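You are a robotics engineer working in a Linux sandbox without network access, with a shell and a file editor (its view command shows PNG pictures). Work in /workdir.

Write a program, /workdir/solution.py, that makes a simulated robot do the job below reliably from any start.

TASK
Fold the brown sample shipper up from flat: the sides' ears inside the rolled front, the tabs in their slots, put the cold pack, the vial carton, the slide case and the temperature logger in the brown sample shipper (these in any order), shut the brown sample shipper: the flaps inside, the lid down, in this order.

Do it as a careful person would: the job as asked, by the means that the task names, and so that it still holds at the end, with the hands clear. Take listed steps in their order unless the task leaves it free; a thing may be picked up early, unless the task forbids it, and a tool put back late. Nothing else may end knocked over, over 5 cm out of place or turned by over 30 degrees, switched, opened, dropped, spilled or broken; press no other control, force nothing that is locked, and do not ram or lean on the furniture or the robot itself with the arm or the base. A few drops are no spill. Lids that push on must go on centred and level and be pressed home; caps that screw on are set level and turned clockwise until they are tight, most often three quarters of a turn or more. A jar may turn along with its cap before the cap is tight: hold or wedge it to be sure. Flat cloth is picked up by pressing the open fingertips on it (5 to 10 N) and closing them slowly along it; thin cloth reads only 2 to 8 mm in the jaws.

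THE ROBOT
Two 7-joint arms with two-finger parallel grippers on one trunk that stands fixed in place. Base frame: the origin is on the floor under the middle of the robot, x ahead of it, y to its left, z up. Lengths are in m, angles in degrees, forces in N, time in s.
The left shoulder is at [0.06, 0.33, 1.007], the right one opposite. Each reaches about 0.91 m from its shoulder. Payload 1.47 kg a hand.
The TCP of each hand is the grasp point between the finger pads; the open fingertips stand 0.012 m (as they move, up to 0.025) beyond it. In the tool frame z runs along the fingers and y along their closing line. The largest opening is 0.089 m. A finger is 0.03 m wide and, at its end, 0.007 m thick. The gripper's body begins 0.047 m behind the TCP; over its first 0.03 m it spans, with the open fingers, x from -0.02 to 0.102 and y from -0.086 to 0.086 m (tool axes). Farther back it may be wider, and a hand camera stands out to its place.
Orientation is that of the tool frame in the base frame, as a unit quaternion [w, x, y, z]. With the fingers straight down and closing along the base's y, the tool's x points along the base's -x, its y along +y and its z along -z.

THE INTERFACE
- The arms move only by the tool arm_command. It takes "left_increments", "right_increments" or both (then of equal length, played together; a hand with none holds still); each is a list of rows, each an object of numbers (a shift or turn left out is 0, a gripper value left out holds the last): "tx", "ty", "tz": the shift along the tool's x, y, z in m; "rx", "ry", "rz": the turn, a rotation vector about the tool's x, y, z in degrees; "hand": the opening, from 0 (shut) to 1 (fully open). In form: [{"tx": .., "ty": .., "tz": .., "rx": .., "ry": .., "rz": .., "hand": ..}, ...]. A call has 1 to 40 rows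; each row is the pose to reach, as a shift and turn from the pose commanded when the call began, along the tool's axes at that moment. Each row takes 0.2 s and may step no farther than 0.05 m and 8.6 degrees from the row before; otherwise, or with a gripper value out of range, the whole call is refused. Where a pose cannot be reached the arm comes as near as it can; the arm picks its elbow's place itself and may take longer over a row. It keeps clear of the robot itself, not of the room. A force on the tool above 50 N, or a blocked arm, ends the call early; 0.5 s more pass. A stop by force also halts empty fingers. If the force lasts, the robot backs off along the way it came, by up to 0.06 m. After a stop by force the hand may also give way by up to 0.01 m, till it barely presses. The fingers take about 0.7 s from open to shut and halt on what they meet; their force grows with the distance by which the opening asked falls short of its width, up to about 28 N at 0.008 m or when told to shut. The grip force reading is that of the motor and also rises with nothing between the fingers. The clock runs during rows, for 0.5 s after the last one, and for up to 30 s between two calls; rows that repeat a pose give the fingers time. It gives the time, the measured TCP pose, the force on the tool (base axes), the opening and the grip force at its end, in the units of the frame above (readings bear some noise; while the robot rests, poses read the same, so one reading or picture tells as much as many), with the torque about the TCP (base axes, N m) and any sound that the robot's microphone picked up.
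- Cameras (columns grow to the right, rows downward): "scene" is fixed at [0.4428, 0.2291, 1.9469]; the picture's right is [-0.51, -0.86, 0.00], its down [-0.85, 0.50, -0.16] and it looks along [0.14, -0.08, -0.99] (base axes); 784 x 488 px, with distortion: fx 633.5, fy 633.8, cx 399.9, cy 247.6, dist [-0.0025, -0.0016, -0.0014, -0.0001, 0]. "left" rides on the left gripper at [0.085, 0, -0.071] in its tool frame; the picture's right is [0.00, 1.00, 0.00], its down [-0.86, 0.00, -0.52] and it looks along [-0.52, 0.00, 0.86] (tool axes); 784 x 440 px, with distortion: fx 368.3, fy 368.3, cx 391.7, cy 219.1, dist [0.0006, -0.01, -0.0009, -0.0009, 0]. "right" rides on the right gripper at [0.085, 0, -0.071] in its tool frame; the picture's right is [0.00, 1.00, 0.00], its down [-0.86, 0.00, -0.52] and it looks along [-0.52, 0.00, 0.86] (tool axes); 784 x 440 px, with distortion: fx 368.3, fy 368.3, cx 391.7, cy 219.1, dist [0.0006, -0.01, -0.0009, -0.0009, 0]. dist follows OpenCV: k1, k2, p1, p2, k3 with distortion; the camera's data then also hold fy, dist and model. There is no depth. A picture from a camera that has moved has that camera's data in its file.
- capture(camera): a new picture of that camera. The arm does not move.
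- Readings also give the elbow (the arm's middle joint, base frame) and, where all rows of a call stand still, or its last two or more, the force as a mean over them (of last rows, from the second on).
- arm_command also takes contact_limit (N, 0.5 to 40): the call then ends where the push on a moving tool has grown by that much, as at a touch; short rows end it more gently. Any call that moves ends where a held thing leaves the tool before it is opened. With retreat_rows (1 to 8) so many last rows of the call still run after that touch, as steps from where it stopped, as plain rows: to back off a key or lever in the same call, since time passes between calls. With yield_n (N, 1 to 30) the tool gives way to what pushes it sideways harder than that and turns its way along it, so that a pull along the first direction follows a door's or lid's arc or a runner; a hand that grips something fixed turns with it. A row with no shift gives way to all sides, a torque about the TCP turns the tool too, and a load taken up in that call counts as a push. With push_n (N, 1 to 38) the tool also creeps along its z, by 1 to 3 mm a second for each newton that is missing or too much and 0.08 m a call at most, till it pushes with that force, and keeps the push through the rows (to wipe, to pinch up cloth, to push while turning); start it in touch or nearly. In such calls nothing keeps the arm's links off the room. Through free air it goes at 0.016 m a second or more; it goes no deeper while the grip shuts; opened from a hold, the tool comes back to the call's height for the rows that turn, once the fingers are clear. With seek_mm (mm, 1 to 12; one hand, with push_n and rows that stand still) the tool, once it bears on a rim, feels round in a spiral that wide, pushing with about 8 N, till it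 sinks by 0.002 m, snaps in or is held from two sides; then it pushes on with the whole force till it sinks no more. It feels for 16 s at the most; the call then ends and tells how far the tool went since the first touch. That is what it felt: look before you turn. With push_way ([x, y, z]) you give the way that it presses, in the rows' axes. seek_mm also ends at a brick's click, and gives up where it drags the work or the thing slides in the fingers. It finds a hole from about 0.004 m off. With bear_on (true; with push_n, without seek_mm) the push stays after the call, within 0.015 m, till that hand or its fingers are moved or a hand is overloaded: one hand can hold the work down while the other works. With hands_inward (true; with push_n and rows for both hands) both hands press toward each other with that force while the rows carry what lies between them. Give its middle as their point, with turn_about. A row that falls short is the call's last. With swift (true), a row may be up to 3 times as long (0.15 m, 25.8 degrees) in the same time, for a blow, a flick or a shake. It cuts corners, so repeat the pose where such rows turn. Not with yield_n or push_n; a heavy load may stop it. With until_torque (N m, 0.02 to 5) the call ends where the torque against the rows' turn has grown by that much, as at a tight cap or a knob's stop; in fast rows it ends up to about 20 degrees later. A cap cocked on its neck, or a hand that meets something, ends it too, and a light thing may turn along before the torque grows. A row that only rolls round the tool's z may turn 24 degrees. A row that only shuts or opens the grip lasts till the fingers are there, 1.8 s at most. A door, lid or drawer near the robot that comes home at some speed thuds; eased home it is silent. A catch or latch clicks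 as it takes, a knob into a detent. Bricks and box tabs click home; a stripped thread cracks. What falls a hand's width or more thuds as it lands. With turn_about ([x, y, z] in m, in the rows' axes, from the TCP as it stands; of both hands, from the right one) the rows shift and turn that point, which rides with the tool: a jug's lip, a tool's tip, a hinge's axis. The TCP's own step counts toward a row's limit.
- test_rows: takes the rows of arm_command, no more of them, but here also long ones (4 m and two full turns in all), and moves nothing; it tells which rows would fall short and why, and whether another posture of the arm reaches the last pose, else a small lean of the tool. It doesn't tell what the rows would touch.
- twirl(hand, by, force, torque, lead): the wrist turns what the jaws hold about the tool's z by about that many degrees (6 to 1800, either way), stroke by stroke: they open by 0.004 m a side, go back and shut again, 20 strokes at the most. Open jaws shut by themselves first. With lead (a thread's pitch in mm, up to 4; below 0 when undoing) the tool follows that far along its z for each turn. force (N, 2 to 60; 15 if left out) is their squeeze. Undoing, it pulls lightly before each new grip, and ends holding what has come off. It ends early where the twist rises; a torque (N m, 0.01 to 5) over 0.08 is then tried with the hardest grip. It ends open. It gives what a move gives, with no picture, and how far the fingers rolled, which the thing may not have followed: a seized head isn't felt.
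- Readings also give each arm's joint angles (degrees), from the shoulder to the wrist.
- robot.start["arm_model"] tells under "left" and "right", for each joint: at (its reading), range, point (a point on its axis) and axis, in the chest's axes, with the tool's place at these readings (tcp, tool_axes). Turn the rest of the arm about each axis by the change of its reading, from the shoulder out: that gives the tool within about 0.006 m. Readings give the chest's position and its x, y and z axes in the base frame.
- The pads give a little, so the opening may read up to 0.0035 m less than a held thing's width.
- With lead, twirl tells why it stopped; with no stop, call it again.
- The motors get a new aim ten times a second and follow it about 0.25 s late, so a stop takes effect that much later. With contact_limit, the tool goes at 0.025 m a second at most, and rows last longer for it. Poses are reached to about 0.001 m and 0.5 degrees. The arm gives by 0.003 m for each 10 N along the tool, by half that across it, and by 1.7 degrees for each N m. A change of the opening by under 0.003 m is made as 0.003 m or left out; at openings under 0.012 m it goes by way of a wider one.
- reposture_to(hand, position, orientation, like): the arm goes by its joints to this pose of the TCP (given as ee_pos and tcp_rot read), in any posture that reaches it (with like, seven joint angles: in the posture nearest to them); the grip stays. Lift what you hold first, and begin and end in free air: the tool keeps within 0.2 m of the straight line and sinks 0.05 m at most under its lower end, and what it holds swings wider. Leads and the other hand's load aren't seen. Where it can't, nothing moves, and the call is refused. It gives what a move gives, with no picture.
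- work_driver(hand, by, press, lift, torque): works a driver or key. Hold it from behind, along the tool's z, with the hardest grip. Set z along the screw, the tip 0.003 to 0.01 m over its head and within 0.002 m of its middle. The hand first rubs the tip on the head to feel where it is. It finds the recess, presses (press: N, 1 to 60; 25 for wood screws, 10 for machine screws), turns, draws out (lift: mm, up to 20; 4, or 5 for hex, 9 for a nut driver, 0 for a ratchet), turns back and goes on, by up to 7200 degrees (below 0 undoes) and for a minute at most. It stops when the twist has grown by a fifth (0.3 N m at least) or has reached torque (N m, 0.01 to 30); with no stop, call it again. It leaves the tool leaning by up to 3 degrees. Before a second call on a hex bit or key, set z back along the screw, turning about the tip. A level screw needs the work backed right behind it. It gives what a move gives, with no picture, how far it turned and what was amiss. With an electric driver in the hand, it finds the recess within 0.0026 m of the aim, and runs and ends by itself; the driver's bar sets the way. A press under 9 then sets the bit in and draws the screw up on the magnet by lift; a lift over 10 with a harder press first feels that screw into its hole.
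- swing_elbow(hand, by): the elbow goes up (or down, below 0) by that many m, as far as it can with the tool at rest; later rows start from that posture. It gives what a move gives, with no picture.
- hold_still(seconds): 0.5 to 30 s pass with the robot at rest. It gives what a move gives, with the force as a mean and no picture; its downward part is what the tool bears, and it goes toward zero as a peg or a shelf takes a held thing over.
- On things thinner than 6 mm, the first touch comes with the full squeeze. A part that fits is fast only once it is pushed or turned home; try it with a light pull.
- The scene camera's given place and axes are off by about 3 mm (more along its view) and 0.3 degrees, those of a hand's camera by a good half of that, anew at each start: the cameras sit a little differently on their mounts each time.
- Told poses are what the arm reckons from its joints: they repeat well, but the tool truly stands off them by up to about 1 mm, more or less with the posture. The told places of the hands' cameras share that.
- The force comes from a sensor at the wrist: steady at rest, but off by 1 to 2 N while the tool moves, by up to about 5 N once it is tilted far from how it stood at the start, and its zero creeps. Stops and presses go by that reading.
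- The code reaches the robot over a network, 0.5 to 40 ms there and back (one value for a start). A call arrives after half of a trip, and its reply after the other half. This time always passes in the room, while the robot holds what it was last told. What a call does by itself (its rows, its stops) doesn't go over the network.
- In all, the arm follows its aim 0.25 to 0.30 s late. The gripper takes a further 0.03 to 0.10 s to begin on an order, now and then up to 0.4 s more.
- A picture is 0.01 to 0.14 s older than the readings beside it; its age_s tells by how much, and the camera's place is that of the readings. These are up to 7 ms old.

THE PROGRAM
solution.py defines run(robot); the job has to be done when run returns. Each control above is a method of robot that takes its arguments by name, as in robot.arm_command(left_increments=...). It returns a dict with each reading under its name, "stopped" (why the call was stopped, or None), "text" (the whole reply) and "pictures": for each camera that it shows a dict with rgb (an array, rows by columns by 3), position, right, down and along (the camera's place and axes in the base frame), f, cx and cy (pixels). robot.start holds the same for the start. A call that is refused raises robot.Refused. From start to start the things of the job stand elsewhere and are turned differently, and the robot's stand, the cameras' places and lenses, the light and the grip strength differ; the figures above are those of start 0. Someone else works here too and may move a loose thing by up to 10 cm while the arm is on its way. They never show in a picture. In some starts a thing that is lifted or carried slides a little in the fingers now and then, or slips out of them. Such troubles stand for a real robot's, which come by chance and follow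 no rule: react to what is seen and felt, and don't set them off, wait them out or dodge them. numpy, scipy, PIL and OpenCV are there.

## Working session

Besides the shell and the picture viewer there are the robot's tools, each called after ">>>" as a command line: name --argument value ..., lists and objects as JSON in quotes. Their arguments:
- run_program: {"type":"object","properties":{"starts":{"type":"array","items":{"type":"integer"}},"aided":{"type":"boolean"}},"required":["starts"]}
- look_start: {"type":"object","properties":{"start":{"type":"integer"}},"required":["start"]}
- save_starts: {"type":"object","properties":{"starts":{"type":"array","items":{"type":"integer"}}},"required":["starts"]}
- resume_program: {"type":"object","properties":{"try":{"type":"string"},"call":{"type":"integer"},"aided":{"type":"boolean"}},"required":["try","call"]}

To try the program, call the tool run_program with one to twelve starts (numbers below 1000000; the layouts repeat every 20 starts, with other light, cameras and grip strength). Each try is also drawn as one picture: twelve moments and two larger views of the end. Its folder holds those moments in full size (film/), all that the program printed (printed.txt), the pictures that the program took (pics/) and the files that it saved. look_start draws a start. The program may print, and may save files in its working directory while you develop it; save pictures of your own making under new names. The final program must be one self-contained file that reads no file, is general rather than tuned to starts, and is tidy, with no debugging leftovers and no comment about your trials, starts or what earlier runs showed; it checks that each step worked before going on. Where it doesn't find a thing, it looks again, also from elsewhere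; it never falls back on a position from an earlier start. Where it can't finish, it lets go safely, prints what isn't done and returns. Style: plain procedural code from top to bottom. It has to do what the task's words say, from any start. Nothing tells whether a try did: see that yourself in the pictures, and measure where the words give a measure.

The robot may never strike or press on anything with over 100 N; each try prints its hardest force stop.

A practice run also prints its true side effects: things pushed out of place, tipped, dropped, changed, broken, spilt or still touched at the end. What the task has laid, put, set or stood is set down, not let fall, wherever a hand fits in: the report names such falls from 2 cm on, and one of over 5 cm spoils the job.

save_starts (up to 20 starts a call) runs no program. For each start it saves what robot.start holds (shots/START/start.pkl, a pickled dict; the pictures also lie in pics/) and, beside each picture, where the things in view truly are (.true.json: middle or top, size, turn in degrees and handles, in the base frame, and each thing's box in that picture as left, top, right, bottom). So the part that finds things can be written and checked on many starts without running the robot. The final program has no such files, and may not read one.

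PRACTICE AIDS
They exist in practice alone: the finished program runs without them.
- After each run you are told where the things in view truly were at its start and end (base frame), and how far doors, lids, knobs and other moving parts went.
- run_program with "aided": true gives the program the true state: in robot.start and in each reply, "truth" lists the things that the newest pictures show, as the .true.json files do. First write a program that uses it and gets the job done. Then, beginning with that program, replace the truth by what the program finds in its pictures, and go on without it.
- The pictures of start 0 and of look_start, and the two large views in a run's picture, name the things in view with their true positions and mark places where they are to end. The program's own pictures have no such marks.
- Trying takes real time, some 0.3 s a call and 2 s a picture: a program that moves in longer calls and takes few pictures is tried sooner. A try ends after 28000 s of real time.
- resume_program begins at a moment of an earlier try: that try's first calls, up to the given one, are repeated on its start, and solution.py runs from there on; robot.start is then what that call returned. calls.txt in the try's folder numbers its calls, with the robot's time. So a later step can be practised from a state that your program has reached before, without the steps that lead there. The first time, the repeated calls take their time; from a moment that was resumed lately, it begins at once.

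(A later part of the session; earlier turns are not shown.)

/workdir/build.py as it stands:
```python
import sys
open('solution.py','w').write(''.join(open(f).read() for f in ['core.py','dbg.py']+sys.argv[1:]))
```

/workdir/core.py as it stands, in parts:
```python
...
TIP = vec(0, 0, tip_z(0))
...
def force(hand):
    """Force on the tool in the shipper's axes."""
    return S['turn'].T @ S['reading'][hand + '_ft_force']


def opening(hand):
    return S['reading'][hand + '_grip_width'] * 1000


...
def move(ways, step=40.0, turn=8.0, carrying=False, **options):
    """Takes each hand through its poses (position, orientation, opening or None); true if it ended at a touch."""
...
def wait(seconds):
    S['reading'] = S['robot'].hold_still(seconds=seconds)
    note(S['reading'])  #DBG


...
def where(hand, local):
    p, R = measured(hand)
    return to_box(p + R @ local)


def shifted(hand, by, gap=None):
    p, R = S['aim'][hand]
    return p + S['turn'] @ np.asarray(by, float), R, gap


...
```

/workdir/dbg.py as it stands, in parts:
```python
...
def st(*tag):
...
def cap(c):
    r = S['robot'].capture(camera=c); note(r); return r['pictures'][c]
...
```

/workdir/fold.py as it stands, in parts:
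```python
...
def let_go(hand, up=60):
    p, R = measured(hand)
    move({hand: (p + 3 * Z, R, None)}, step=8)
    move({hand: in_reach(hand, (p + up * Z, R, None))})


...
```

>>> resume_program --try "runs/030_start13" --call 122 --aided true

```text
start 13: the program ran to its end; ended at 223 s after 29 calls; force stops 0; side effects: none; picture: runs/031_start13/film.png
truly, at the start (base frame, m): brown sample shipper middle [0.384, 0.196, 0.851], turned -15.0 degrees; cold pack middle [0.33, -0.074, 0.858], turned -94.0 degrees; brown sample shipper inside top [0.384, 0.197, 0.853], turned -15.0 degrees; vial carton middle [0.413, -0.09, 0.861], turned 83.0 degrees; slide case middle [0.478, -0.104, 0.858], turned -74.0 degrees; temperature logger middle [0.54, -0.138, 0.858], turned -92.0 degrees; brown sample shipper right side middle [0.48, 0.169, 0.851], turned to 0.0 degrees (shut 90.0, open 0.0); brown sample shipper back wall middle [0.414, 0.306, 0.851], turned to -0.0 degrees (shut 90.0, open 0.0); brown sample shipper right back ear middle [0.509, 0.279, 0.851], turned to 0.0 degrees (shut 90.0, open 0.0); brown sample shipper front wall middle [0.354, 0.085, 0.851], turned to -0.0 degrees (shut 90.0, open 0.0); brown sample shipper left side middle [0.288, 0.222, 0.851], turned to 0.0 degrees (shut 90.0, open 0.0); brown sample shipper right front ear middle [0.449, 0.057, 0.851], turned to -0.0 degrees (shut 90.0, open 0.0); brown sample shipper wall top middle [0.347, 0.06, 0.851], turned to 0.0 degrees (shut 90.0, open 0.0); glass vial middle [0.67, 0.186, 0.943], turned -99.0 degrees; glass vial middle [0.67, 0.202, 0.943], turned -86.0 degrees; glass vial middle [0.67, 0.17, 0.943], turned -62.0 degrees
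truly, at the end (base frame, m): brown sample shipper middle [0.386, 0.199, 0.851], turned -15.0 degrees; cold pack middle [0.33, -0.074, 0.858], turned -94.0 degrees; brown sample shipper inside top [0.387, 0.201, 0.853], turned -15.0 degrees; vial carton middle [0.413, -0.09, 0.861], turned 83.0 degrees; slide case middle [0.478, -0.104, 0.858], turned -74.0 degrees; temperature logger middle [0.54, -0.138, 0.858], turned -92.0 degrees; brown sample shipper inner wall middle [0.361, 0.103, 0.903], turned to 63.0 degrees (shut 90.0, open 0.0); brown sample shipper left back ear middle [0.355, 0.297, 0.878], turned to 92.7 degrees (shut 90.0, open 0.0); brown sample shipper right back ear middle [0.462, 0.268, 0.878], turned to 94.9 degrees (shut 90.0, open 0.0); brown sample shipper wall top middle [0.356, 0.084, 0.89], turned to 40.6 degrees (shut 90.0, open 0.0); brown sample shipper back wall middle [0.415, 0.31, 0.852], turned to 0.0 degrees (shut 90.0, open 0.0); brown sample shipper front wall middle [0.359, 0.097, 0.869], turned to 51.6 degrees (shut 90.0, open 0.0); brown sample shipper right front ear middle [0.414, 0.1, 0.879], turned to 89.4 degrees (shut 90.0, open 0.0); brown sample shipper left front ear middle [0.313, 0.127, 0.878], turned to 89.5 degrees (shut 90.0, open 0.0); brown sample shipper left side middle [0.309, 0.22, 0.874], turned to 80.5 degrees (shut 90.0, open 0.0); brown sample shipper right side middle [0.464, 0.179, 0.874], turned to 79.2 degrees (shut 90.0, open 0.0)
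truly, parts that move: brown sample shipper right side turns from 90 (shut) to 0 (open) degrees: 0 at the start, 0 to 92 on the way, 79.2 at the end; brown sample shipper back wall turns from 90 (shut) to 0 (open) degrees: -0 at the start, -0 to 0.7 on the way, 0 at the end; brown sample shipper right back ear turns from 90 (shut) to 0 (open) degrees: 0 at the start, 0 to 99 on the way, 94.9 at the end; brown sample shipper front wall turns from 90 (shut) to 0 (open) degrees: -0 at the start, -0.1 to 90.7 on the way, 51.6 at the end; brown sample shipper left side turns from 90 (shut) to 0 (open) degrees: 0 at the start, 0 to 92 on the way, 80.5 at the end; brown sample shipper right front ear turns from 90 (shut) to 0 (open) degrees: -0 at the start, -0 to 90.2 on the way, 89.4 at the end; brown sample shipper wall top turns from 90 (shut) to 0 (open) degrees: 0 at the start, 0 to 76.7 on the way, 40.6 at the end; brown sample shipper left back ear turns from 90 (shut) to 0 (open) degrees: 93.8 at the start, 92.7 to 97.3 on the way, 92.7 at the end
```

```bash
cd /workdir && cut -c1-200 runs/031_start13/log.txt | tail -n +6 | head -40; ls runs/031_start13/pics
```

```text
202.1 B 90 68 -55 52 L(-0 0 7) R(1 -1 4) WT=43 | (0 3) 0.0 
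203.3 C 26 44.4 0.7 L(-1 0 7) R(0 -2 4) WT=64 | (0 3) 0.0 
204.5 C 40 39.699999999999996 1.1 L(-1 0 7) R(0 -1 4) WT=68 IW=46 | (0 3) 0.0 
205.5 C 54 33.9 1.0 L(-1 -0 7) R(-0 0 5) WT=72 IW=55 | (0 3) 0.0 
206.4 C 66 29.9 1.6 L(-1 -1 7) R(1 3 2) FW=89 IW=69 | (0 3) 0.0 
207.4 C 76 26.4 1.4 L(-1 -1 8) R(-0 2 3) WT=76 IW=78 | (0 3) 0.0 
208.1 low 24.1 1.5 L(-1 -0 7) R(0 2 2) LFe=91 IW=86 | (0 3) 0.0 
209.4 g 9.299999999999999 22.3 L(-0 -0 7) R(-0 0 4) WT=70 IW=110 | (0 3) 0.0 
210.1 dz 2 9.299999999999999 L(-1 -1 7) R(0 2 -1)  | (0 3) 0.0 
210.9 dz 2 9.299999999999999 L(-1 -0 7) R(-1 -1 -2)  | (0 2) 0.0 1
211.6 dz -2 9.299999999999999 L(-0 0 7) R(-0 -2 -1)  | (0 3) 0.0 
212.3 dz -2 9.299999999999999 L(-0 -0 7) R(-0 -2 -0)  | (0 3) 0.0 
213.1 dz -2 9.299999999999999 L(-0 -0 7) R(-0 -2 3)  | (0 3) 0.0 
214.1 open L(-0 -0 7) R(0 1 0) WT=64 IW=96 | (0 3) 0.0 
216.0 up L(0 -0 6) R(-0 -0 -1) LBe=93 RBe=95 FW=52 WT=41 IW=63
222.5 free L(-0 -0 -0) R(0 -0 -0) LS=80 RS=79
222.5 end L(-0 -0 -0) R(0 -0 -0) LS=80? RS=79? LFe=90? RFe=89? LBe=93? RBe=95? FW=52? WT=41? IW=63? BW=0? LID=0?
174_right.json
174_right.png
182_left.json
182_left.png
183_right.json
183_right.png
184_scene.json
184_scene.png
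```

```bash
cd /workdir && cut -c1-110 runs/031_start13/calls.txt | awk '($2>207 && $2<211)'; cat > j2.py <<'E'
def job():
    for i in range(9):
        move({'right': shifted('right', -2 * W)})
        st('dz', round(where('right', TIP)[2], 1), opening('right'))
        if force('right')[2] > 30 or where('right', TIP)[2] < 4: break
    cap('right')
    move({'right': shifted('right', (0, 0, 0), 36)})
    st('open')
    let_go('right', 100)
    st('up')
    let_go('left'); wait(3); st('free')
E
python3 build.py fold.py j2.py
```

```text
134 207.4 s arm_command
135 208.1 s arm_command
136 209.4 s arm_command
137 210.1 s arm_command
138 210.9 s arm_command
```

```bash
cd /workdir; ls; cat core.py; cat fold.py; cat j1.py; cat j2.py; cat dbg.py; cat build.py
```

```text
an1.py
build.py
core.py
dbg.py
dev.py
e1.py
e2.py
e3.py
e4.py
e5.py
e6.py
e7.py
e8.py
e9.py
fold.py
j1.py
j2.py
lay.py
lib0.py
lib1.py
pics
runs
sheet.py
shots
solution.py
start0
v
import re

import cv2
import numpy as np
from scipy.spatial.transform import Rotation

X, Y, Z = U, V, W = np.eye(3)
DOWN = np.diag([-1.0, 1.0, -1.0])
SHOULDER = {'left': np.array([60.0, 330.0, 1007.0]), 'right': np.array([60.0, -330.0, 1007.0])}
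OTHER = {'left': 'right', 'right': 'left'}
REACH = 610.0
OPEN = 89.0
TABLE = 850.0
S = {}


class Trouble(Exception):
    """A step did not work."""


def sind(a):
    return np.sin(np.radians(a))


def cosd(a):
    return np.cos(np.radians(a))


def vec(*a):
    return np.array(a, float)


def unit(a):
    return np.asarray(a, float) / np.linalg.norm(a)


def rot(axis, degrees):
    return Rotation.from_rotvec(unit(axis) * np.radians(degrees)).as_matrix()


def axes(z, x):
    z = unit(z)
    x = unit(np.asarray(x, float) - z * (z @ x))
    return np.column_stack([x, np.cross(z, x), z])


def tip_z(gap):
    """How far the fingertips stand beyond the TCP at this opening."""
    return np.sqrt(55.0 ** 2 - (gap / 2 - 9) ** 2) - 29.6


TIP = vec(0, 0, tip_z(0))
NOSE = vec(-15, 0, tip_z(0))


def measured(hand):
    w, x, y, z = S['reading'][hand + '_tcp_rot']
    return np.array(S['reading'][hand + '_ee_pos']) * 1000, Rotation.from_quat([x, y, z, w]).as_matrix()


def force(hand):
    """Force on the tool in the shipper's axes."""
    return S['turn'].T @ S['reading'][hand + '_ft_force']


def opening(hand):
    return S['reading'][hand + '_grip_width'] * 1000


def lean_and_yaw(hand, R):
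    """Splits an orientation into its lean and a yaw within the range of this arm's wrist."""
    z = R[:, 2]
    axis = np.cross(-Z, z)
    size = np.linalg.norm(axis)
    lean = axis / size * np.arctan2(size, -z[2]) if size > 1e-9 else np.zeros(3)
    x = Rotation.from_rotvec(-lean).apply(R[:, 0])
    yaw = np.degrees(np.arctan2(-x[1], -x[0]))
    return lean, (yaw + 45) % 360 - 45 if hand == 'left' else 45 - (45 - yaw) % 360


def between(hand, a, b, t):
    (lean_a, yaw_a), (lean_b, yaw_b) = lean_and_yaw(hand, a[1]), lean_and_yaw(hand, b[1])
    lean = Rotation.from_rotvec(lean_a + (lean_b - lean_a) * t).as_matrix()
    return a[0] + (b[0] - a[0]) * t, lean @ rot(Z, yaw_a + (yaw_b - yaw_a) * t) @ DOWN


def rows_needed(hand, a, b, step, turn):
    way = [between(hand, a, b, t)[1] for t in np.linspace(0, 1, 9)]
    angle = 8 * max(np.degrees(Rotation.from_matrix(p.T @ q).magnitude()) for p, q in zip(way, way[1:]))
    return max(np.linalg.norm(b[0] - a[0]) / step, angle / turn)


def move(ways, step=40.0, turn=8.0, carrying=False, **options):
    """Takes each hand through its poses (position, orientation, opening or None); true if it ended at a touch."""
    ways = {hand: way if isinstance(way, list) else [way] for hand, way in ways.items()}
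    rows, legs, last = {hand: [] for hand in ways}, [], dict(S['aim'])
    for i in range(max(len(way) for way in ways.values())):
        goal = {hand: way[min(i, len(way) - 1)] for hand, way in ways.items()}
        n = int(np.ceil(max(1, max(rows_needed(hand, last[hand], goal[hand], step, turn) for hand in ways) - 1e-6)))
        legs += [i] * n
        for hand in ways:
            rows[hand] += [between(hand, last[hand], goal[hand], j / n) + (goal[hand][2],) for j in range(1, n + 1)]
            last[hand] = goal[hand]
    for first in range(0, len(legs), 40):
        call = {}
        for hand in ways:
            p0, R0 = S['aim'][hand]
            call[hand + '_increments'] = []
            for p, R, gap in rows[hand][first:first + 40]:
                numbers = np.r_[R0.T @ (p - p0) / 1000, np.degrees(Rotation.from_matrix(R0.T @ R).as_rotvec())]
                row = dict(zip(('tx', 'ty', 'tz', 'rx', 'ry', 'rz'), numbers.tolist()))
                if gap is not None:
                    row['hand'] = float(np.clip(gap / OPEN, 0, 1))
                call[hand + '_increments'].append(row)
                S['aim'][hand] = (p, R)
        reply = S['reading'] = S['robot'].arm_command(**call, **options)
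        heard(reply, ways, options)  #DBG
        stopped = reply['stopped'] or ''
        short = [hand for hand in ways if any(hand + ' hand out of reach' in key for key in reply)]
        for hand in OTHER if stopped else short:
            S['aim'][hand] = measured(hand)
        if 'left the tool' in stopped and not carrying:
            row = re.search(r'row (\d+)', stopped)
            leg = legs[min(first + int(row.group(1)) - 1, len(legs) - 1) if row else first]
            return move({hand: way[min(leg, len(way) - 1):] for hand, way in ways.items()}, step, turn, **options)
        if stopped and 'contact_limit' in options and 'left the tool' not in stopped:
            return True
        if stopped:
            raise Trouble(stopped)
        if short:
            raise Trouble('the %s hand cannot reach' % short[0])
    return False


def wait(seconds):
    S['reading'] = S['robot'].hold_still(seconds=seconds)
    note(S['reading'])  #DBG


def to_base(point):
    return S['origin'] + S['turn'] @ np.asarray(point, float)


def to_box(point):
    return S['turn'].T @ (np.asarray(point, float) - S['origin'])


def pose(point, R, local=TIP, gap=None):
    """The pose that puts a point of the tool at a point of the shipper's frame; R is in the shipper's axes."""
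    R = S['turn'] @ R
    return to_base(point) - R @ np.asarray(local, float), R, gap


def where(hand, local):
    p, R = measured(hand)
    return to_box(p + R @ local)


def shifted(hand, by, gap=None):
    p, R = S['aim'][hand]
    return p + S['turn'] @ np.asarray(by, float), R, gap


def toward_shoulder(hand, point):
    return unit((to_box(SHOULDER[hand]) - point) * vec(1, 1, 0))


def stretch(hand, p, R):
    """How far the wrist is from the shoulder in this pose."""
    d = p - 247 * R[:, 2] - SHOULDER[hand]
    along = d @ R[:, 2]
    return np.hypot(along, np.sqrt(d @ d - along ** 2) - 76)


def lean_for_reach(hand, points, R, way):
    """The least lean of the hand's top along way that brings the wrist within reach at all these points."""
    for angle in range(0, 41, 2):
        if all(stretch(hand, *pose(point, rot(np.cross(W, way), angle) @ R)[:2]) < REACH for point in points):
            break
    return rot(np.cross(W, way), angle)


def in_reach(hand, goal):
    """A pose in free air, drawn toward the shoulder as far as the arm needs."""
    p, R, gap = goal
    while stretch(hand, p, R) > REACH:
        p = p + 5 * unit((SHOULDER[hand] - p) * vec(1, 1, 0))
    return p, R, gap


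def press(hand, way, newtons, zero):
    """Bears down along way until the tool feels that much from below."""
    for _ in range(6):
        missing = newtons - (force(hand)[2] - zero)
        if missing < 1.5:
            return
        move({hand: shifted(hand, way * min(0.5 * missing + 0.5, 8))}, step=4)


def hold(hand, u, v, away, lean, newtons, high=130):
    """Presses the shipper on the table with the shut fingertips, the hand leaning along away."""
    R = axes(-W * cosd(lean) - unit(away) * sind(lean), -unit(away))
    move({hand: [in_reach(hand, pose((u, v, high), R, NOSE, 0)), pose((u, v, 8), R, NOSE)]})
    zero = force(hand)[2]
    if not move({hand: pose((u, v, -3), R, NOSE)}, contact_limit=3):
        raise Trouble('the holding hand met nothing')
    press(hand, -W + 0.25 * toward_shoulder(hand, vec(u, v, 0)), newtons, zero)
    st('hold')  #DBG


def let_go(hand, up=60):
    p, R = measured(hand)
    move({hand: (p + 3 * Z, R, None)}, step=8)
    move({hand: in_reach(hand, (p + up * Z, R, None))})


def edge_pose(panel, d, w):
    """The shut hand with its narrow face d out from a panel's crease and its tip w above the table."""
    return pose(panel['hinge'] + panel['out'] * d + W * w, panel['R'], panel['nose'], 0)


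def edge_place(hand, panel):
    p = where(hand, panel['nose']) - panel['hinge']
    return p @ panel['out'], p[2]


def flat_panel(u, v, out, width, R=None):
    """A panel that lies flat, with the hand's orientation and the corner of the fingertips that meets its edge."""
    R = axes(-W, out) if R is None else R
    nose = TIP + vec(-15 * np.sign(R[:, 0] @ out), -5 * np.sign(np.round(R[2, 1], 2)), 0)
    return {'hinge': vec(u, v, 0), 'out': out, 'width': width, 'R': R, 'nose': nose}


def lift_edge(hand, panel, rise, newtons=17):
    """Presses on a flat panel's edge and carries it up by rise, so that the crease keeps a bend."""
    holder, out, width = OTHER[hand], panel['out'], panel['width']
    outward = -out @ toward_shoulder(hand, panel['hinge'] + out * width)
    for attempt in range(4):
        move({hand: [edge_pose(panel, width + 6, 30), edge_pose(panel, width + 6, 4)]})
        zero = force(hand)
        w = 0
        while w > -4 and force(hand)[2] - zero[2] < 2.5 and edge_place(hand, panel)[1] > -1.5:
            w -= 2
            move({hand: edge_pose(panel, width + 6, w)}, step=3)
        floor = edge_place(hand, panel)[1]
        if floor < -1.5:
            w, floor = w - floor - 0.3, -0.3
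            move({hand: edge_pose(panel, width + 6, w)})
        panel['floor'], d, push, braced, more = floor, width + 2, 0, 0, 4
        for _ in range(8):
            brace = max(0, min(12, 3 + 0.6 * push) - braced)
            d, w, braced = d - more, w - 0.4 * more * max(0, outward), braced + brace
            move({hand: edge_pose(panel, d, w), holder: shifted(holder, out * brace)}, step=2.5)
            felt, (edge, high) = force(hand) - zero, edge_place(hand, panel)
            push = felt @ out
            st('push', round(d, 1), round(w, 1), round(edge, 1), round(high, 1), round(floor, 1))  #DBG
            more = np.clip((newtons + 1 - push) * 0.5 + 0.1 * felt[2] * max(0, -outward), 0, 5)
            w += np.clip(floor - high + 0.4 * (felt[2] - 3), -2, 3)
            if (push > newtons - 2 and felt[2] < 5) or edge < width - 12:
                break
        for step in range(10):
            a = np.degrees(np.arcsin(max(0, high - floor) / width))
            ahead = a + (5 if step == 0 else 8)
            d -= width * (cosd(a) - cosd(ahead)) + np.clip((newtons - push) * 0.5, -1, 3)
            w += width * (sind(ahead) - sind(a))
            move({hand: edge_pose(panel, d, w)}, step=4)
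            push = (force(hand) - zero) @ out
            st('lift', round(edge_place(hand, panel)[1], 1))  #DBG
            if push < 3:
                break
            edge, high = edge_place(hand, panel)
            edge += width - np.sqrt(width ** 2 - (high - floor) ** 2)
            if high - floor > rise:
                wait(1.5)
                break
        panel['hinge'] = panel['hinge'] + out * (edge - width)
        move({hand: edge_pose(panel, width + 9, 25), holder: shifted(holder, out * -0.6 * braced)})
        if push >= 3:
            return
    raise Trouble('a panel slips off the finger')


def crease(hand, panel, angle, dwell, aside):
    """Raises a flat panel by its edge and folds it over by angle, while the other hand holds the card."""
    width = panel['width']

    def arc(a):
        s, c, push = sind(a), cosd(a), np.interp(a, [20, 60], [6, 3])
        if a <= 90:
            return edge_pose(panel, width * c + 1.5 * s - push, 1.5 + width * s - 1.5 * c - np.interp(a, [50, 85], [7, 10]))
        r = width - 9
        return edge_pose(panel, r * c + (1.5 - push) * s, 1.5 + r * s - (1.5 - push) * c)

    move({hand: in_reach(hand, edge_pose(panel, width + 7, 70))})
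    for attempt in range(3):
        lift_edge(hand, panel, 0.42 * width)
        panel['hinge'] = panel['hinge'] + aside
        move({hand: [edge_pose(panel, width + 9, 17), edge_pose(panel, width + 8, max(panel['floor'], 0) + 1)]})
        st('free')  #DBG
        zero = force(hand)
        move({hand: arc(10)}, step=4)
        st('in')  #DBG
        move({hand: [arc(a) for a in (18, 27, 36, 45)]})
        st('45')  #DBG
        if (force(hand) - zero) @ panel['out'] > 2:
            break
        panel['hinge'] = panel['hinge'] - aside
        move({hand: edge_pose(panel, width + 9, 35)})
    else:
        raise Trouble('a panel does not come up')
    move({hand: [arc(a) for a in np.linspace(45, angle, 11)[1:]]})
    st('max', np.array(edge_place(hand, panel)))  #DBG
    wait(dwell)
    move({hand: [arc(120), arc(95), edge_pose(panel, width * 0.5, width + 2), edge_pose(panel, width * 0.5, 90)]})
    st('rest')  #DBG


def bend_ear(hand, su, sv, camera):
    """Swings an ear of a raised side in and far past its place, so that it rests square."""
    up, inward, along = vec(su * sind(12), 0, cosd(12)), vec(-su * cosd(12), 0, sind(12)), sv * V
    root = vec(su * 76.5, sv * 88.3, 1.5) + 13 * up
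    R = axes(-W, camera)
    R = lean_for_reach(hand, [root + vec(su * u, sv * v, 30) for u, v in ((30, 35), (-30, 25), (-45, -15), (-20, -40))], R, toward_shoulder(hand, root)) @ R
    outline = np.array([(x, y * side, z) for x in (-15, 15) for side in (-1, 1) for y, z in ((5, 0), (12, -7), (13, -18))]) @ R.T

    def arc(a, r=33, high=0):
        normal = inward * cosd(a) - along * sind(a)
        return pose(root + r * (along * cosd(a) + inward * sind(a)) - normal * (1.5 + max(outline @ normal)) + W * (high + max(0, -5 - min(outline[:, 2]))), R, TIP, 0)

    move({hand: [in_reach(hand, arc(-20, 38, 80)), arc(-20, 38, 45), arc(-20, 38, 4)]})
    move({hand: [arc(a) for a in (0, 20, 40, 60, 80, 100, 115, 130, 145, 157, 168)]})
    st('ear')  #DBG
    wait(3)
    move({hand: [arc(140), arc(110), arc(75), arc(65, 38), arc(65, 38, 70)]})
    st('ear rest')  #DBG


def chain(a, b, c, s):
    """The point (v, w) on the inner wall's outside, s from its crease, at these angles of the front's creases."""
    v = -91.5 - 45 * cosd(a) - 6.8 * cosd(a + b) - s * cosd(a + b + c) - 1.5 * sind(a + b + c)
    w = 1.5 + 45 * sind(a) + 6.8 * sind(a + b) + s * sind(a + b + c) - 1.5 * cosd(a + b + c)
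    return v, w


def curl_front(u):
    """Lifts the front's end off the table and curls it up, so that its three creases keep a bend."""
    panel = flat_panel(u, -136.5, -V, 49 if abs(u) < 9 else 51.5)

    def nose(v, w):
        return edge_pose(panel, -136.5 - v, w)

    move({'right': in_reach('right', edge_pose(panel, 57, 70))})
    lift_edge('right', panel, 29, 16)
    move({'right': edge_pose(panel, panel['width'] + 6, panel['floor'] + 0.5)})
    st('free')  #DBG
    for a, b, c, s, push, low in ((3, 10, 7, 42, 4, 10), (12, 18, 18, 42, 4, 10), (24, 24, 20, 42, 3, 10), (36, 30, 20, 32, 2, 0), (48, 34, 20, 32, 2, 0), (60, 36, 20, 32, 2, 0), (68, 36, 20, 32, 2, 0)):
        v, w = chain(a, b, c, s)
        move({'right': nose(v + push, w - low)}, step=10)
        st('curl', a, b)  #DBG
    wait(3)
    move({'right': [nose(-135, 72), nose(-175, 70), in_reach('right', nose(-175, 110))]})
    st('free')  #DBG


def square_sides():
    """Draws both sides upright with the left fingers on the back ears, and holds the shipper down by them."""
    R = axes(-W, V)

    def tips(w, gap):
        return pose((0, 87, w), R, (0, 0, tip_z(gap)), gap)

    move({'left': [tips(110, 89), tips(57, 89)]})
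    zero = force('left')[2]
    for w, gap in ((50, 89), (47, 82), (44, 75), (41, 69), (38, 63)):
        move({'left': tips(w, gap)})
        st('sq', w, opening('left'))  #DBG
    press('left', -W, 12, zero)
    st('sq')  #DBG


def roll_front():
    """Stands the front wall up, rolls the inner wall over the ears and pinches the tabs into their slots."""
    tilt = lean_for_reach('right', [vec(0, -70, 60)], axes(-W, U), -U)
    corner = -15 if tilt[2, 2] < 0.999 else 0

    def finger(v, w, lean, gap):
        R = rot(U, lean) @ tilt @ axes(-W, U)
        return pose((0, v, w), R, (corner, -gap / 2, tip_z(gap)), gap)

    move({'right': [in_reach('right', finger(-195, 100, 30, 0)), finger(-185, 45, 30, 0)]})
    for a, b, c, gap in ((40, 25, 12, 0), (55, 32, 18, 0), (70, 38, 20, 0), (84, 42, 20, 14), (89, 54, 20, 28), (90, 68, 20, 40)):
        v, w = chain(a, b, c, 30)
        move({'right': finger(v - np.interp(b, [42, 68], [5, 0]), w, np.interp(b, [40, 88], [30, 22]), gap)}, step=8)
        st('B', a, b, round(v), round(w))  #DBG
    for c, s, lean in ((26, 32, 22), (40, 32, 18), (54, 32, 12), (66, 34, 6), (76, 39, 0)):
        v, w = chain(90, 80, c, s)
        move({'right': finger(v, w, lean, (v + 93.5) / cosd(lean))}, step=5, turn=4)
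        st('C', c, opening('right'), S['reading']['right_gripper_force'])  #DBG
        if force('right')[2] > 18:
            raise Trouble('the inner wall jams')
    move({'right': finger(-71, 10, 0, 23)})
    st('low', opening('right'), S['reading']['right_gripper_force'])  #DBG
    p, R, gap = finger(-85, 10, 0, 0)
    move({'right': (p, R, 0)})
    st('g', opening('right'), S['reading']['right_gripper_force'])  #DBG
    for dz in (2, 2, -2, -2, -2):
        move({'right': shifted('right', dz * W)})
        st('dz', dz, opening('right'))  #DBG
    cap('right')  #DBG
    move({'right': shifted('right', (0, 0, 0), 36)})
    st('open')  #DBG
    let_go('right', 100)
    st('up')  #DBG
def air(hand, *goals):
    move({hand: [in_reach(hand, pose(point, axes(-W, camera), gap=0)) for point, camera in goals]})
def job():
    air('left', ((-130, 60, 200), -U))
    hold('right', 25, -15, -V, 40, 27); boxset()
    crease('left', flat_panel(-76.5, -10, -U, 44.5), 142, 4, 30 * V); boxset()
    bend_ear('left', -1, 1, -U)
    air('left', ((-50, 170, 130), -U), ((110, 150, 130), -U))
    let_go('right', 20); boxset()
    hold('right', -30, -35, -V, 40, 27, high=20); boxset()
    crease('left', flat_panel(76.5, -15, U, 44.5, rot(U, -30) @ axes(-W, -U)), 142, 4, 25 * V); boxset()
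    bend_ear('left', 1, 1, -U)
    air('left', ((0, 150, 170), -V))
    let_go('right', 100)
    air('right', ((40, -200, 160), -V)); boxset()
    hold('left', 0, 35, V, 30, 24); boxset()
    bend_ear('right', 1, -1, -V)
    air('right', ((0, -170, 130), -V))
    bend_ear('right', -1, -1, -V); boxset()
    curl_front(0); boxset()
    let_go('left', 110); boxset()
    square_sides(); boxset()
    roll_front()
    let_go('left'); wait(3); st('free')
def job():
    for i in range(9):
        move({'right': shifted('right', -2 * W)})
        st('dz', round(where('right', TIP)[2], 1), opening('right'))
        if force('right')[2] > 30 or where('right', TIP)[2] < 4: break
    cap('right')
    move({'right': shifted('right', (0, 0, 0), 36)})
    st('open')
    let_go('right', 100)
    st('up')
    let_go('left'); wait(3); st('free')
import json
np.set_printoptions(precision=1, suppress=True, linewidth=200)
SHORT = {'left side':'LS','right side':'RS','left front ear':'LFe','right front ear':'RFe','left back ear':'LBe','right back ear':'RBe','front wall':'FW','wall top':'WT','inner wall':'IW','back wall':'BW','lid':'LID','left lid wing':'LW','right lid wing':'RW','lid flap':'FL'}
TR = {}
def log(*a):
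    with open('log.txt', 'a') as f: print(*a, file=f)
def note(r):
    t = r.get('truth')
    if t:
        for th in (t['things'] if isinstance(t, dict) else t): TR[th['name']] = dict(th, t=r.get('t', -1))
def heard(r, ways, options):
    note(r)
    known = ('stopped', 'text', 't', 'pictures', 'truth', 'chest position', 'chest axes')
    extra = {k: r[k] for k in r if k not in known and not k.startswith(('left_', 'right_')) and 'joints allow' not in k}
    if extra and not all(k.startswith('stopped in row') for k in extra): log('   EXTRA', r['t'], extra)
    if r['stopped'] and 'contact_limit' not in options: log('   STOP', r['stopped'])
    with open('log.jsonl', 'a') as f:
        f.write(json.dumps({k: r[k] for k in r if k.startswith(('left_', 'right_')) or k == 't'} | {'aim_' + h: [S['aim'][h][0].tolist(), S['aim'][h][1].tolist()] for h in OTHER}) + '\n')
def st(*tag):
    now = S['reading']['t']
    a = {n[21:]: t for n, t in TR.items() if 'shipper' in n and 'now' in t}
    t = TR.get('brown sample shipper')
    d = (np.round(to_box(np.array(t['centre']) * 1000)), round(t['yaw'] - np.degrees(np.arctan2(S['turn'][1, 0], S['turn'][0, 0])), 1), t['tilt']) if t else ()
    old = S.setdefault('shown', {})
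    new = {k: round(a[k]['now']) for k in SHORT if k in a and (abs(a[k]['now'] - old.get(k, 0)) > 1.5 or tag == ('end',))}
    old.update(new)
    short = lambda v: '(' + ' '.join('%.0f' % x for x in v) + ')'
    log('%5.1f' % now, *tag, 'L' + short(force('left')), 'R' + short(force('right')), ' '.join('%s=%d%s' % (SHORT[k], new[k], '' if a[k]['t'] >= now - 0.01 else '?') for k in new), *(('|', short(d[0][:2]), d[1], d[2] or '') if d and (np.abs(d[0][:2]).max() > 1.5 or abs(d[1]) > 1.2 or d[2]) else ()))
def boxset():
    t = TR['brown sample shipper']
    S['origin'] = vec(t['centre'][0] * 1000, t['centre'][1] * 1000, TABLE); S['turn'] = rot(Z, t['yaw'])
def cap(c):
    r = S['robot'].capture(camera=c); note(r); return r['pictures'][c]
def begin(robot):
    S['robot'] = robot; S['reading'] = robot.start; S['aim'] = {h: measured(h) for h in OTHER}; note(robot.start)
    if 'brown sample shipper' not in TR: cap('scene')
    boxset()
def run(robot):
    begin(robot)
    try: job()
    except Trouble as e:
        print('FAIL', e); log('FAIL', e, [(k, S['reading'][k]) for k in S['reading'] if 'joint a' in k or 'reach' in k or 'ee_pos' in k])
    cap('left'); cap('right'); cap('scene'); st('end')
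import sys
open('solution.py','w').write(''.join(open(f).read() for f in ['core.py','dbg.py']+sys.argv[1:]))
```

>>> resume_program --try "runs/031_start13" --call 136 --aided true

```text
start 13: the program ran to its end; ended at 227 s after 19 calls; force stops 0; side effects: shipper front is still touched; shipper inner is still touched; shipper left back ear is still touched; picture: runs/032_start13/film.png
truly, at the start (base frame, m): brown sample shipper middle [0.384, 0.196, 0.851], turned -15.0 degrees; cold pack middle [0.33, -0.074, 0.858], turned -94.0 degrees; brown sample shipper inside top [0.384, 0.197, 0.853], turned -15.0 degrees; vial carton middle [0.413, -0.09, 0.861], turned 83.0 degrees; slide case middle [0.478, -0.104, 0.858], turned -74.0 degrees; temperature logger middle [0.54, -0.138, 0.858], turned -92.0 degrees; brown sample shipper right side middle [0.48, 0.169, 0.851], turned to 0.0 degrees (shut 90.0, open 0.0); brown sample shipper back wall middle [0.414, 0.306, 0.851], turned to -0.0 degrees (shut 90.0, open 0.0); brown sample shipper right back ear middle [0.509, 0.279, 0.851], turned to 0.0 degrees (shut 90.0, open 0.0); brown sample shipper front wall middle [0.354, 0.085, 0.851], turned to -0.0 degrees (shut 90.0, open 0.0); brown sample shipper left side middle [0.288, 0.222, 0.851], turned to 0.0 degrees (shut 90.0, open 0.0); brown sample shipper right front ear middle [0.449, 0.057, 0.851], turned to -0.0 degrees (shut 90.0, open 0.0); brown sample shipper wall top middle [0.347, 0.06, 0.851], turned to 0.0 degrees (shut 90.0, open 0.0); glass vial middle [0.67, 0.186, 0.943], turned -99.0 degrees; glass vial middle [0.67, 0.202, 0.943], turned -86.0 degrees; glass vial middle [0.67, 0.17, 0.943], turned -62.0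 degrees
truly, at the end (base frame, m): brown sample shipper middle [0.381, 0.184, 0.914], turned -15.0 degrees; cold pack middle [0.33, -0.074, 0.858], turned -94.0 degrees; brown sample shipper inside top [0.381, 0.186, 0.915], turned -15.0 degrees; vial carton middle [0.413, -0.09, 0.861], turned 83.0 degrees; slide case middle [0.478, -0.104, 0.858], turned -74.0 degrees; temperature logger middle [0.54, -0.138, 0.858], turned -92.0 degrees; brown sample shipper inner wall middle [0.367, 0.121, 0.977], turned to 99.0 degrees (shut 90.0, open 0.0); brown sample shipper wall top middle [0.362, 0.103, 0.988], turned to 27.5 degrees (shut 90.0, open 0.0); brown sample shipper front wall middle [0.361, 0.1, 0.963], turned to 76.6 degrees (shut 90.0, open 0.0); brown sample shipper left front ear middle [0.316, 0.12, 0.964], turned to 88.7 degrees (shut 90.0, open 0.0); brown sample shipper right front ear middle [0.409, 0.095, 0.959], turned to 88.7 degrees (shut 90.0, open 0.0); brown sample shipper left back ear middle [0.355, 0.285, 0.912], turned to 90.5 degrees (shut 90.0, open 0.0); brown sample shipper back wall middle [0.408, 0.29, 0.883], turned to 6.6 degrees (shut 90.0, open 0.0); brown sample shipper right back ear middle [0.454, 0.258, 0.907], turned to 91.9 degrees (shut 90.0, open 0.0); brown sample shipper left side middle [0.309, 0.21, 0.939], turned to 89.5 degrees (shut 90.0, open 0.0); brown sample shipper right side middle [0.457, 0.17, 0.932], turned to 89.5 degrees (shut 90.0, open 0.0)
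truly, parts that move: brown sample shipper right side turns from 90 (shut) to 0 (open) degrees: 0 at the start, 0 to 92 on the way, 89.5 at the end; brown sample shipper back wall turns from 90 (shut) to 0 (open) degrees: -0 at the start, -0 to 14.8 on the way, 6.6 at the end; brown sample shipper right back ear turns from 90 (shut) to 0 (open) degrees: 0 at the start, 0 to 99.3 on the way, 91.9 at the end; brown sample shipper front wall turns from 90 (shut) to 0 (open) degrees: -0 at the start, -0 to 90.7 on the way, 76.6 at the end; brown sample shipper left side turns from 90 (shut) to 0 (open) degrees: 0 at the start, 0 to 92 on the way, 89.5 at the end; brown sample shipper right front ear turns from 90 (shut) to 0 (open) degrees: -0 at the start, -0 to 90.2 on the way, 88.7 at the end; brown sample shipper wall top turns from 90 (shut) to 0 (open) degrees: 0 at the start, 0 to 76.7 on the way, 27.5 at the end; brown sample shipper left back ear turns from 90 (shut) to 0 (open) degrees: 92.9 at the start, 77.6 to 97.6 on the way, 90.5 at the end
```

```bash
cd /workdir; cat runs/032_start13/log.txt; tail -32 runs/031_start13/log.txt; ls runs/032_start13/pics
```

```text
210.1 dz 10.1 9.299999999999999 L(-0 -0 7) R(-0 0 5) LS=92 RS=92 LFe=90 RFe=90 LBe=97 RBe=99 FW=90 WT=70 IW=110
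210.8 dz 10.1 9.299999999999999 L(-0 -0 7) R(-1 -2 8) 
211.6 dz 10.1 9.299999999999999 L(-0 0 7) R(-1 -4 12) 
212.3 dz 10.1 9.299999999999999 L(-0 0 7) R(-2 -5 15) 
213.1 dz 10.0 9.299999999999999 L(-0 1 7) R(-3 -7 18) 
213.8 dz 10.0 9.299999999999999 L(-0 1 6) R(-4 -9 22) 
214.6 dz 10.0 9.299999999999999 L(0 1 6) R(-4 -11 25) 
215.3 dz 8.4 9.299999999999999 L(0 1 6) R(-4 -11 26) 
216.1 dz 6.1 9.299999999999999 L(-0 0 6) R(-4 -11 26) 
217.7 open L(-0 -0 7) R(0 1 0) FW=88 WT=62 IW=96
220.8 up L(0 3 -0) R(-1 -3 -0) LS=90 RS=90 LBe=80 RBe=81 FW=76 WT=27 IW=99 BW=15 LID=11 | (1 -27) 0.0 27
226.6 free L(-0 0 0) R(-0 -0 -1) LBe=90 RBe=92 BW=7 LID=4 | (-1 -19) 0.0 17
226.6 end L(-0 0 0) R(-0 -0 -1) LS=90? RS=90? LFe=89? RFe=89? LBe=90? RBe=92? FW=77? WT=28? IW=99? BW=7? LID=4? | (-1 -19) 0.0 17
196.8 B 40 25 -137 65 L(-1 0 7) R(0 -1 -0) LS=92 RS=92 LFe=93 RFe=90 LBe=94 RBe=95 FW=52 WT=4 IW=18
198.1 B 55 32 -111 75 L(-1 0 7) R(0 -1 -0) FW=68 IW=20
199.3 B 70 38 -88 75 L(-1 -0 7) R(1 -1 0) FW=82 WT=6 IW=23
200.2 B 84 42 -68 70 L(-1 -1 8) R(1 -2 2) FW=91 WT=13 IW=32
201.2 B 89 54 -59 61 L(-1 0 7) R(0 -4 6) LBe=97 RBe=98 WT=23 IW=39 | (0 3) 0.0 
202.1 B 90 68 -55 52 L(-0 0 7) R(1 -1 4) WT=43 | (0 3) 0.0 
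203.3 C 26 44.4 0.7 L(-1 0 7) R(0 -2 4) WT=64 | (0 3) 0.0 
204.5 C 40 39.699999999999996 1.1 L(-1 0 7) R(0 -1 4) WT=68 IW=46 | (0 3) 0.0 
205.5 C 54 33.9 1.0 L(-1 -0 7) R(-0 0 5) WT=72 IW=55 | (0 3) 0.0 
206.4 C 66 29.9 1.6 L(-1 -1 7) R(1 3 2) FW=89 IW=69 | (0 3) 0.0 
207.4 C 76 26.4 1.4 L(-1 -1 8) R(-0 2 3) WT=76 IW=78 | (0 3) 0.0 
208.1 low 24.1 1.5 L(-1 -0 7) R(0 2 2) LFe=91 IW=86 | (0 3) 0.0 
209.4 g 9.299999999999999 22.3 L(-0 -0 7) R(-0 0 4) WT=70 IW=110 | (0 3) 0.0 
210.1 dz 2 9.299999999999999 L(-1 -1 7) R(0 2 -1)  | (0 3) 0.0 
210.9 dz 2 9.299999999999999 L(-1 -0 7) R(-1 -1 -2)  | (0 2) 0.0 1
211.6 dz -2 9.299999999999999 L(-0 0 7) R(-0 -2 -1)  | (0 3) 0.0 
212.3 dz -2 9.299999999999999 L(-0 -0 7) R(-0 -2 -0)  | (0 3) 0.0 
213.1 dz -2 9.299999999999999 L(-0 -0 7) R(-0 -2 3)  | (0 3) 0.0 
214.1 open L(-0 -0 7) R(0 1 0) WT=64 IW=96 | (0 3) 0.0 
216.0 up L(0 -0 6) R(-0 -0 -1) LBe=93 RBe=95 FW=52 WT=41 IW=63
222.5 free L(-0 -0 -0) R(0 -0 -0) LS=80 RS=79
222.5 end L(-0 -0 -0) R(0 -0 -0) LS=80? RS=79? LFe=90? RFe=89? LBe=93? RBe=95? FW=52? WT=41? IW=63? BW=0? LID=0?
180_right.json
180_right.png
188_left.json
188_left.png
189_right.json
189_right.png
190_scene.json
190_scene.png
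```

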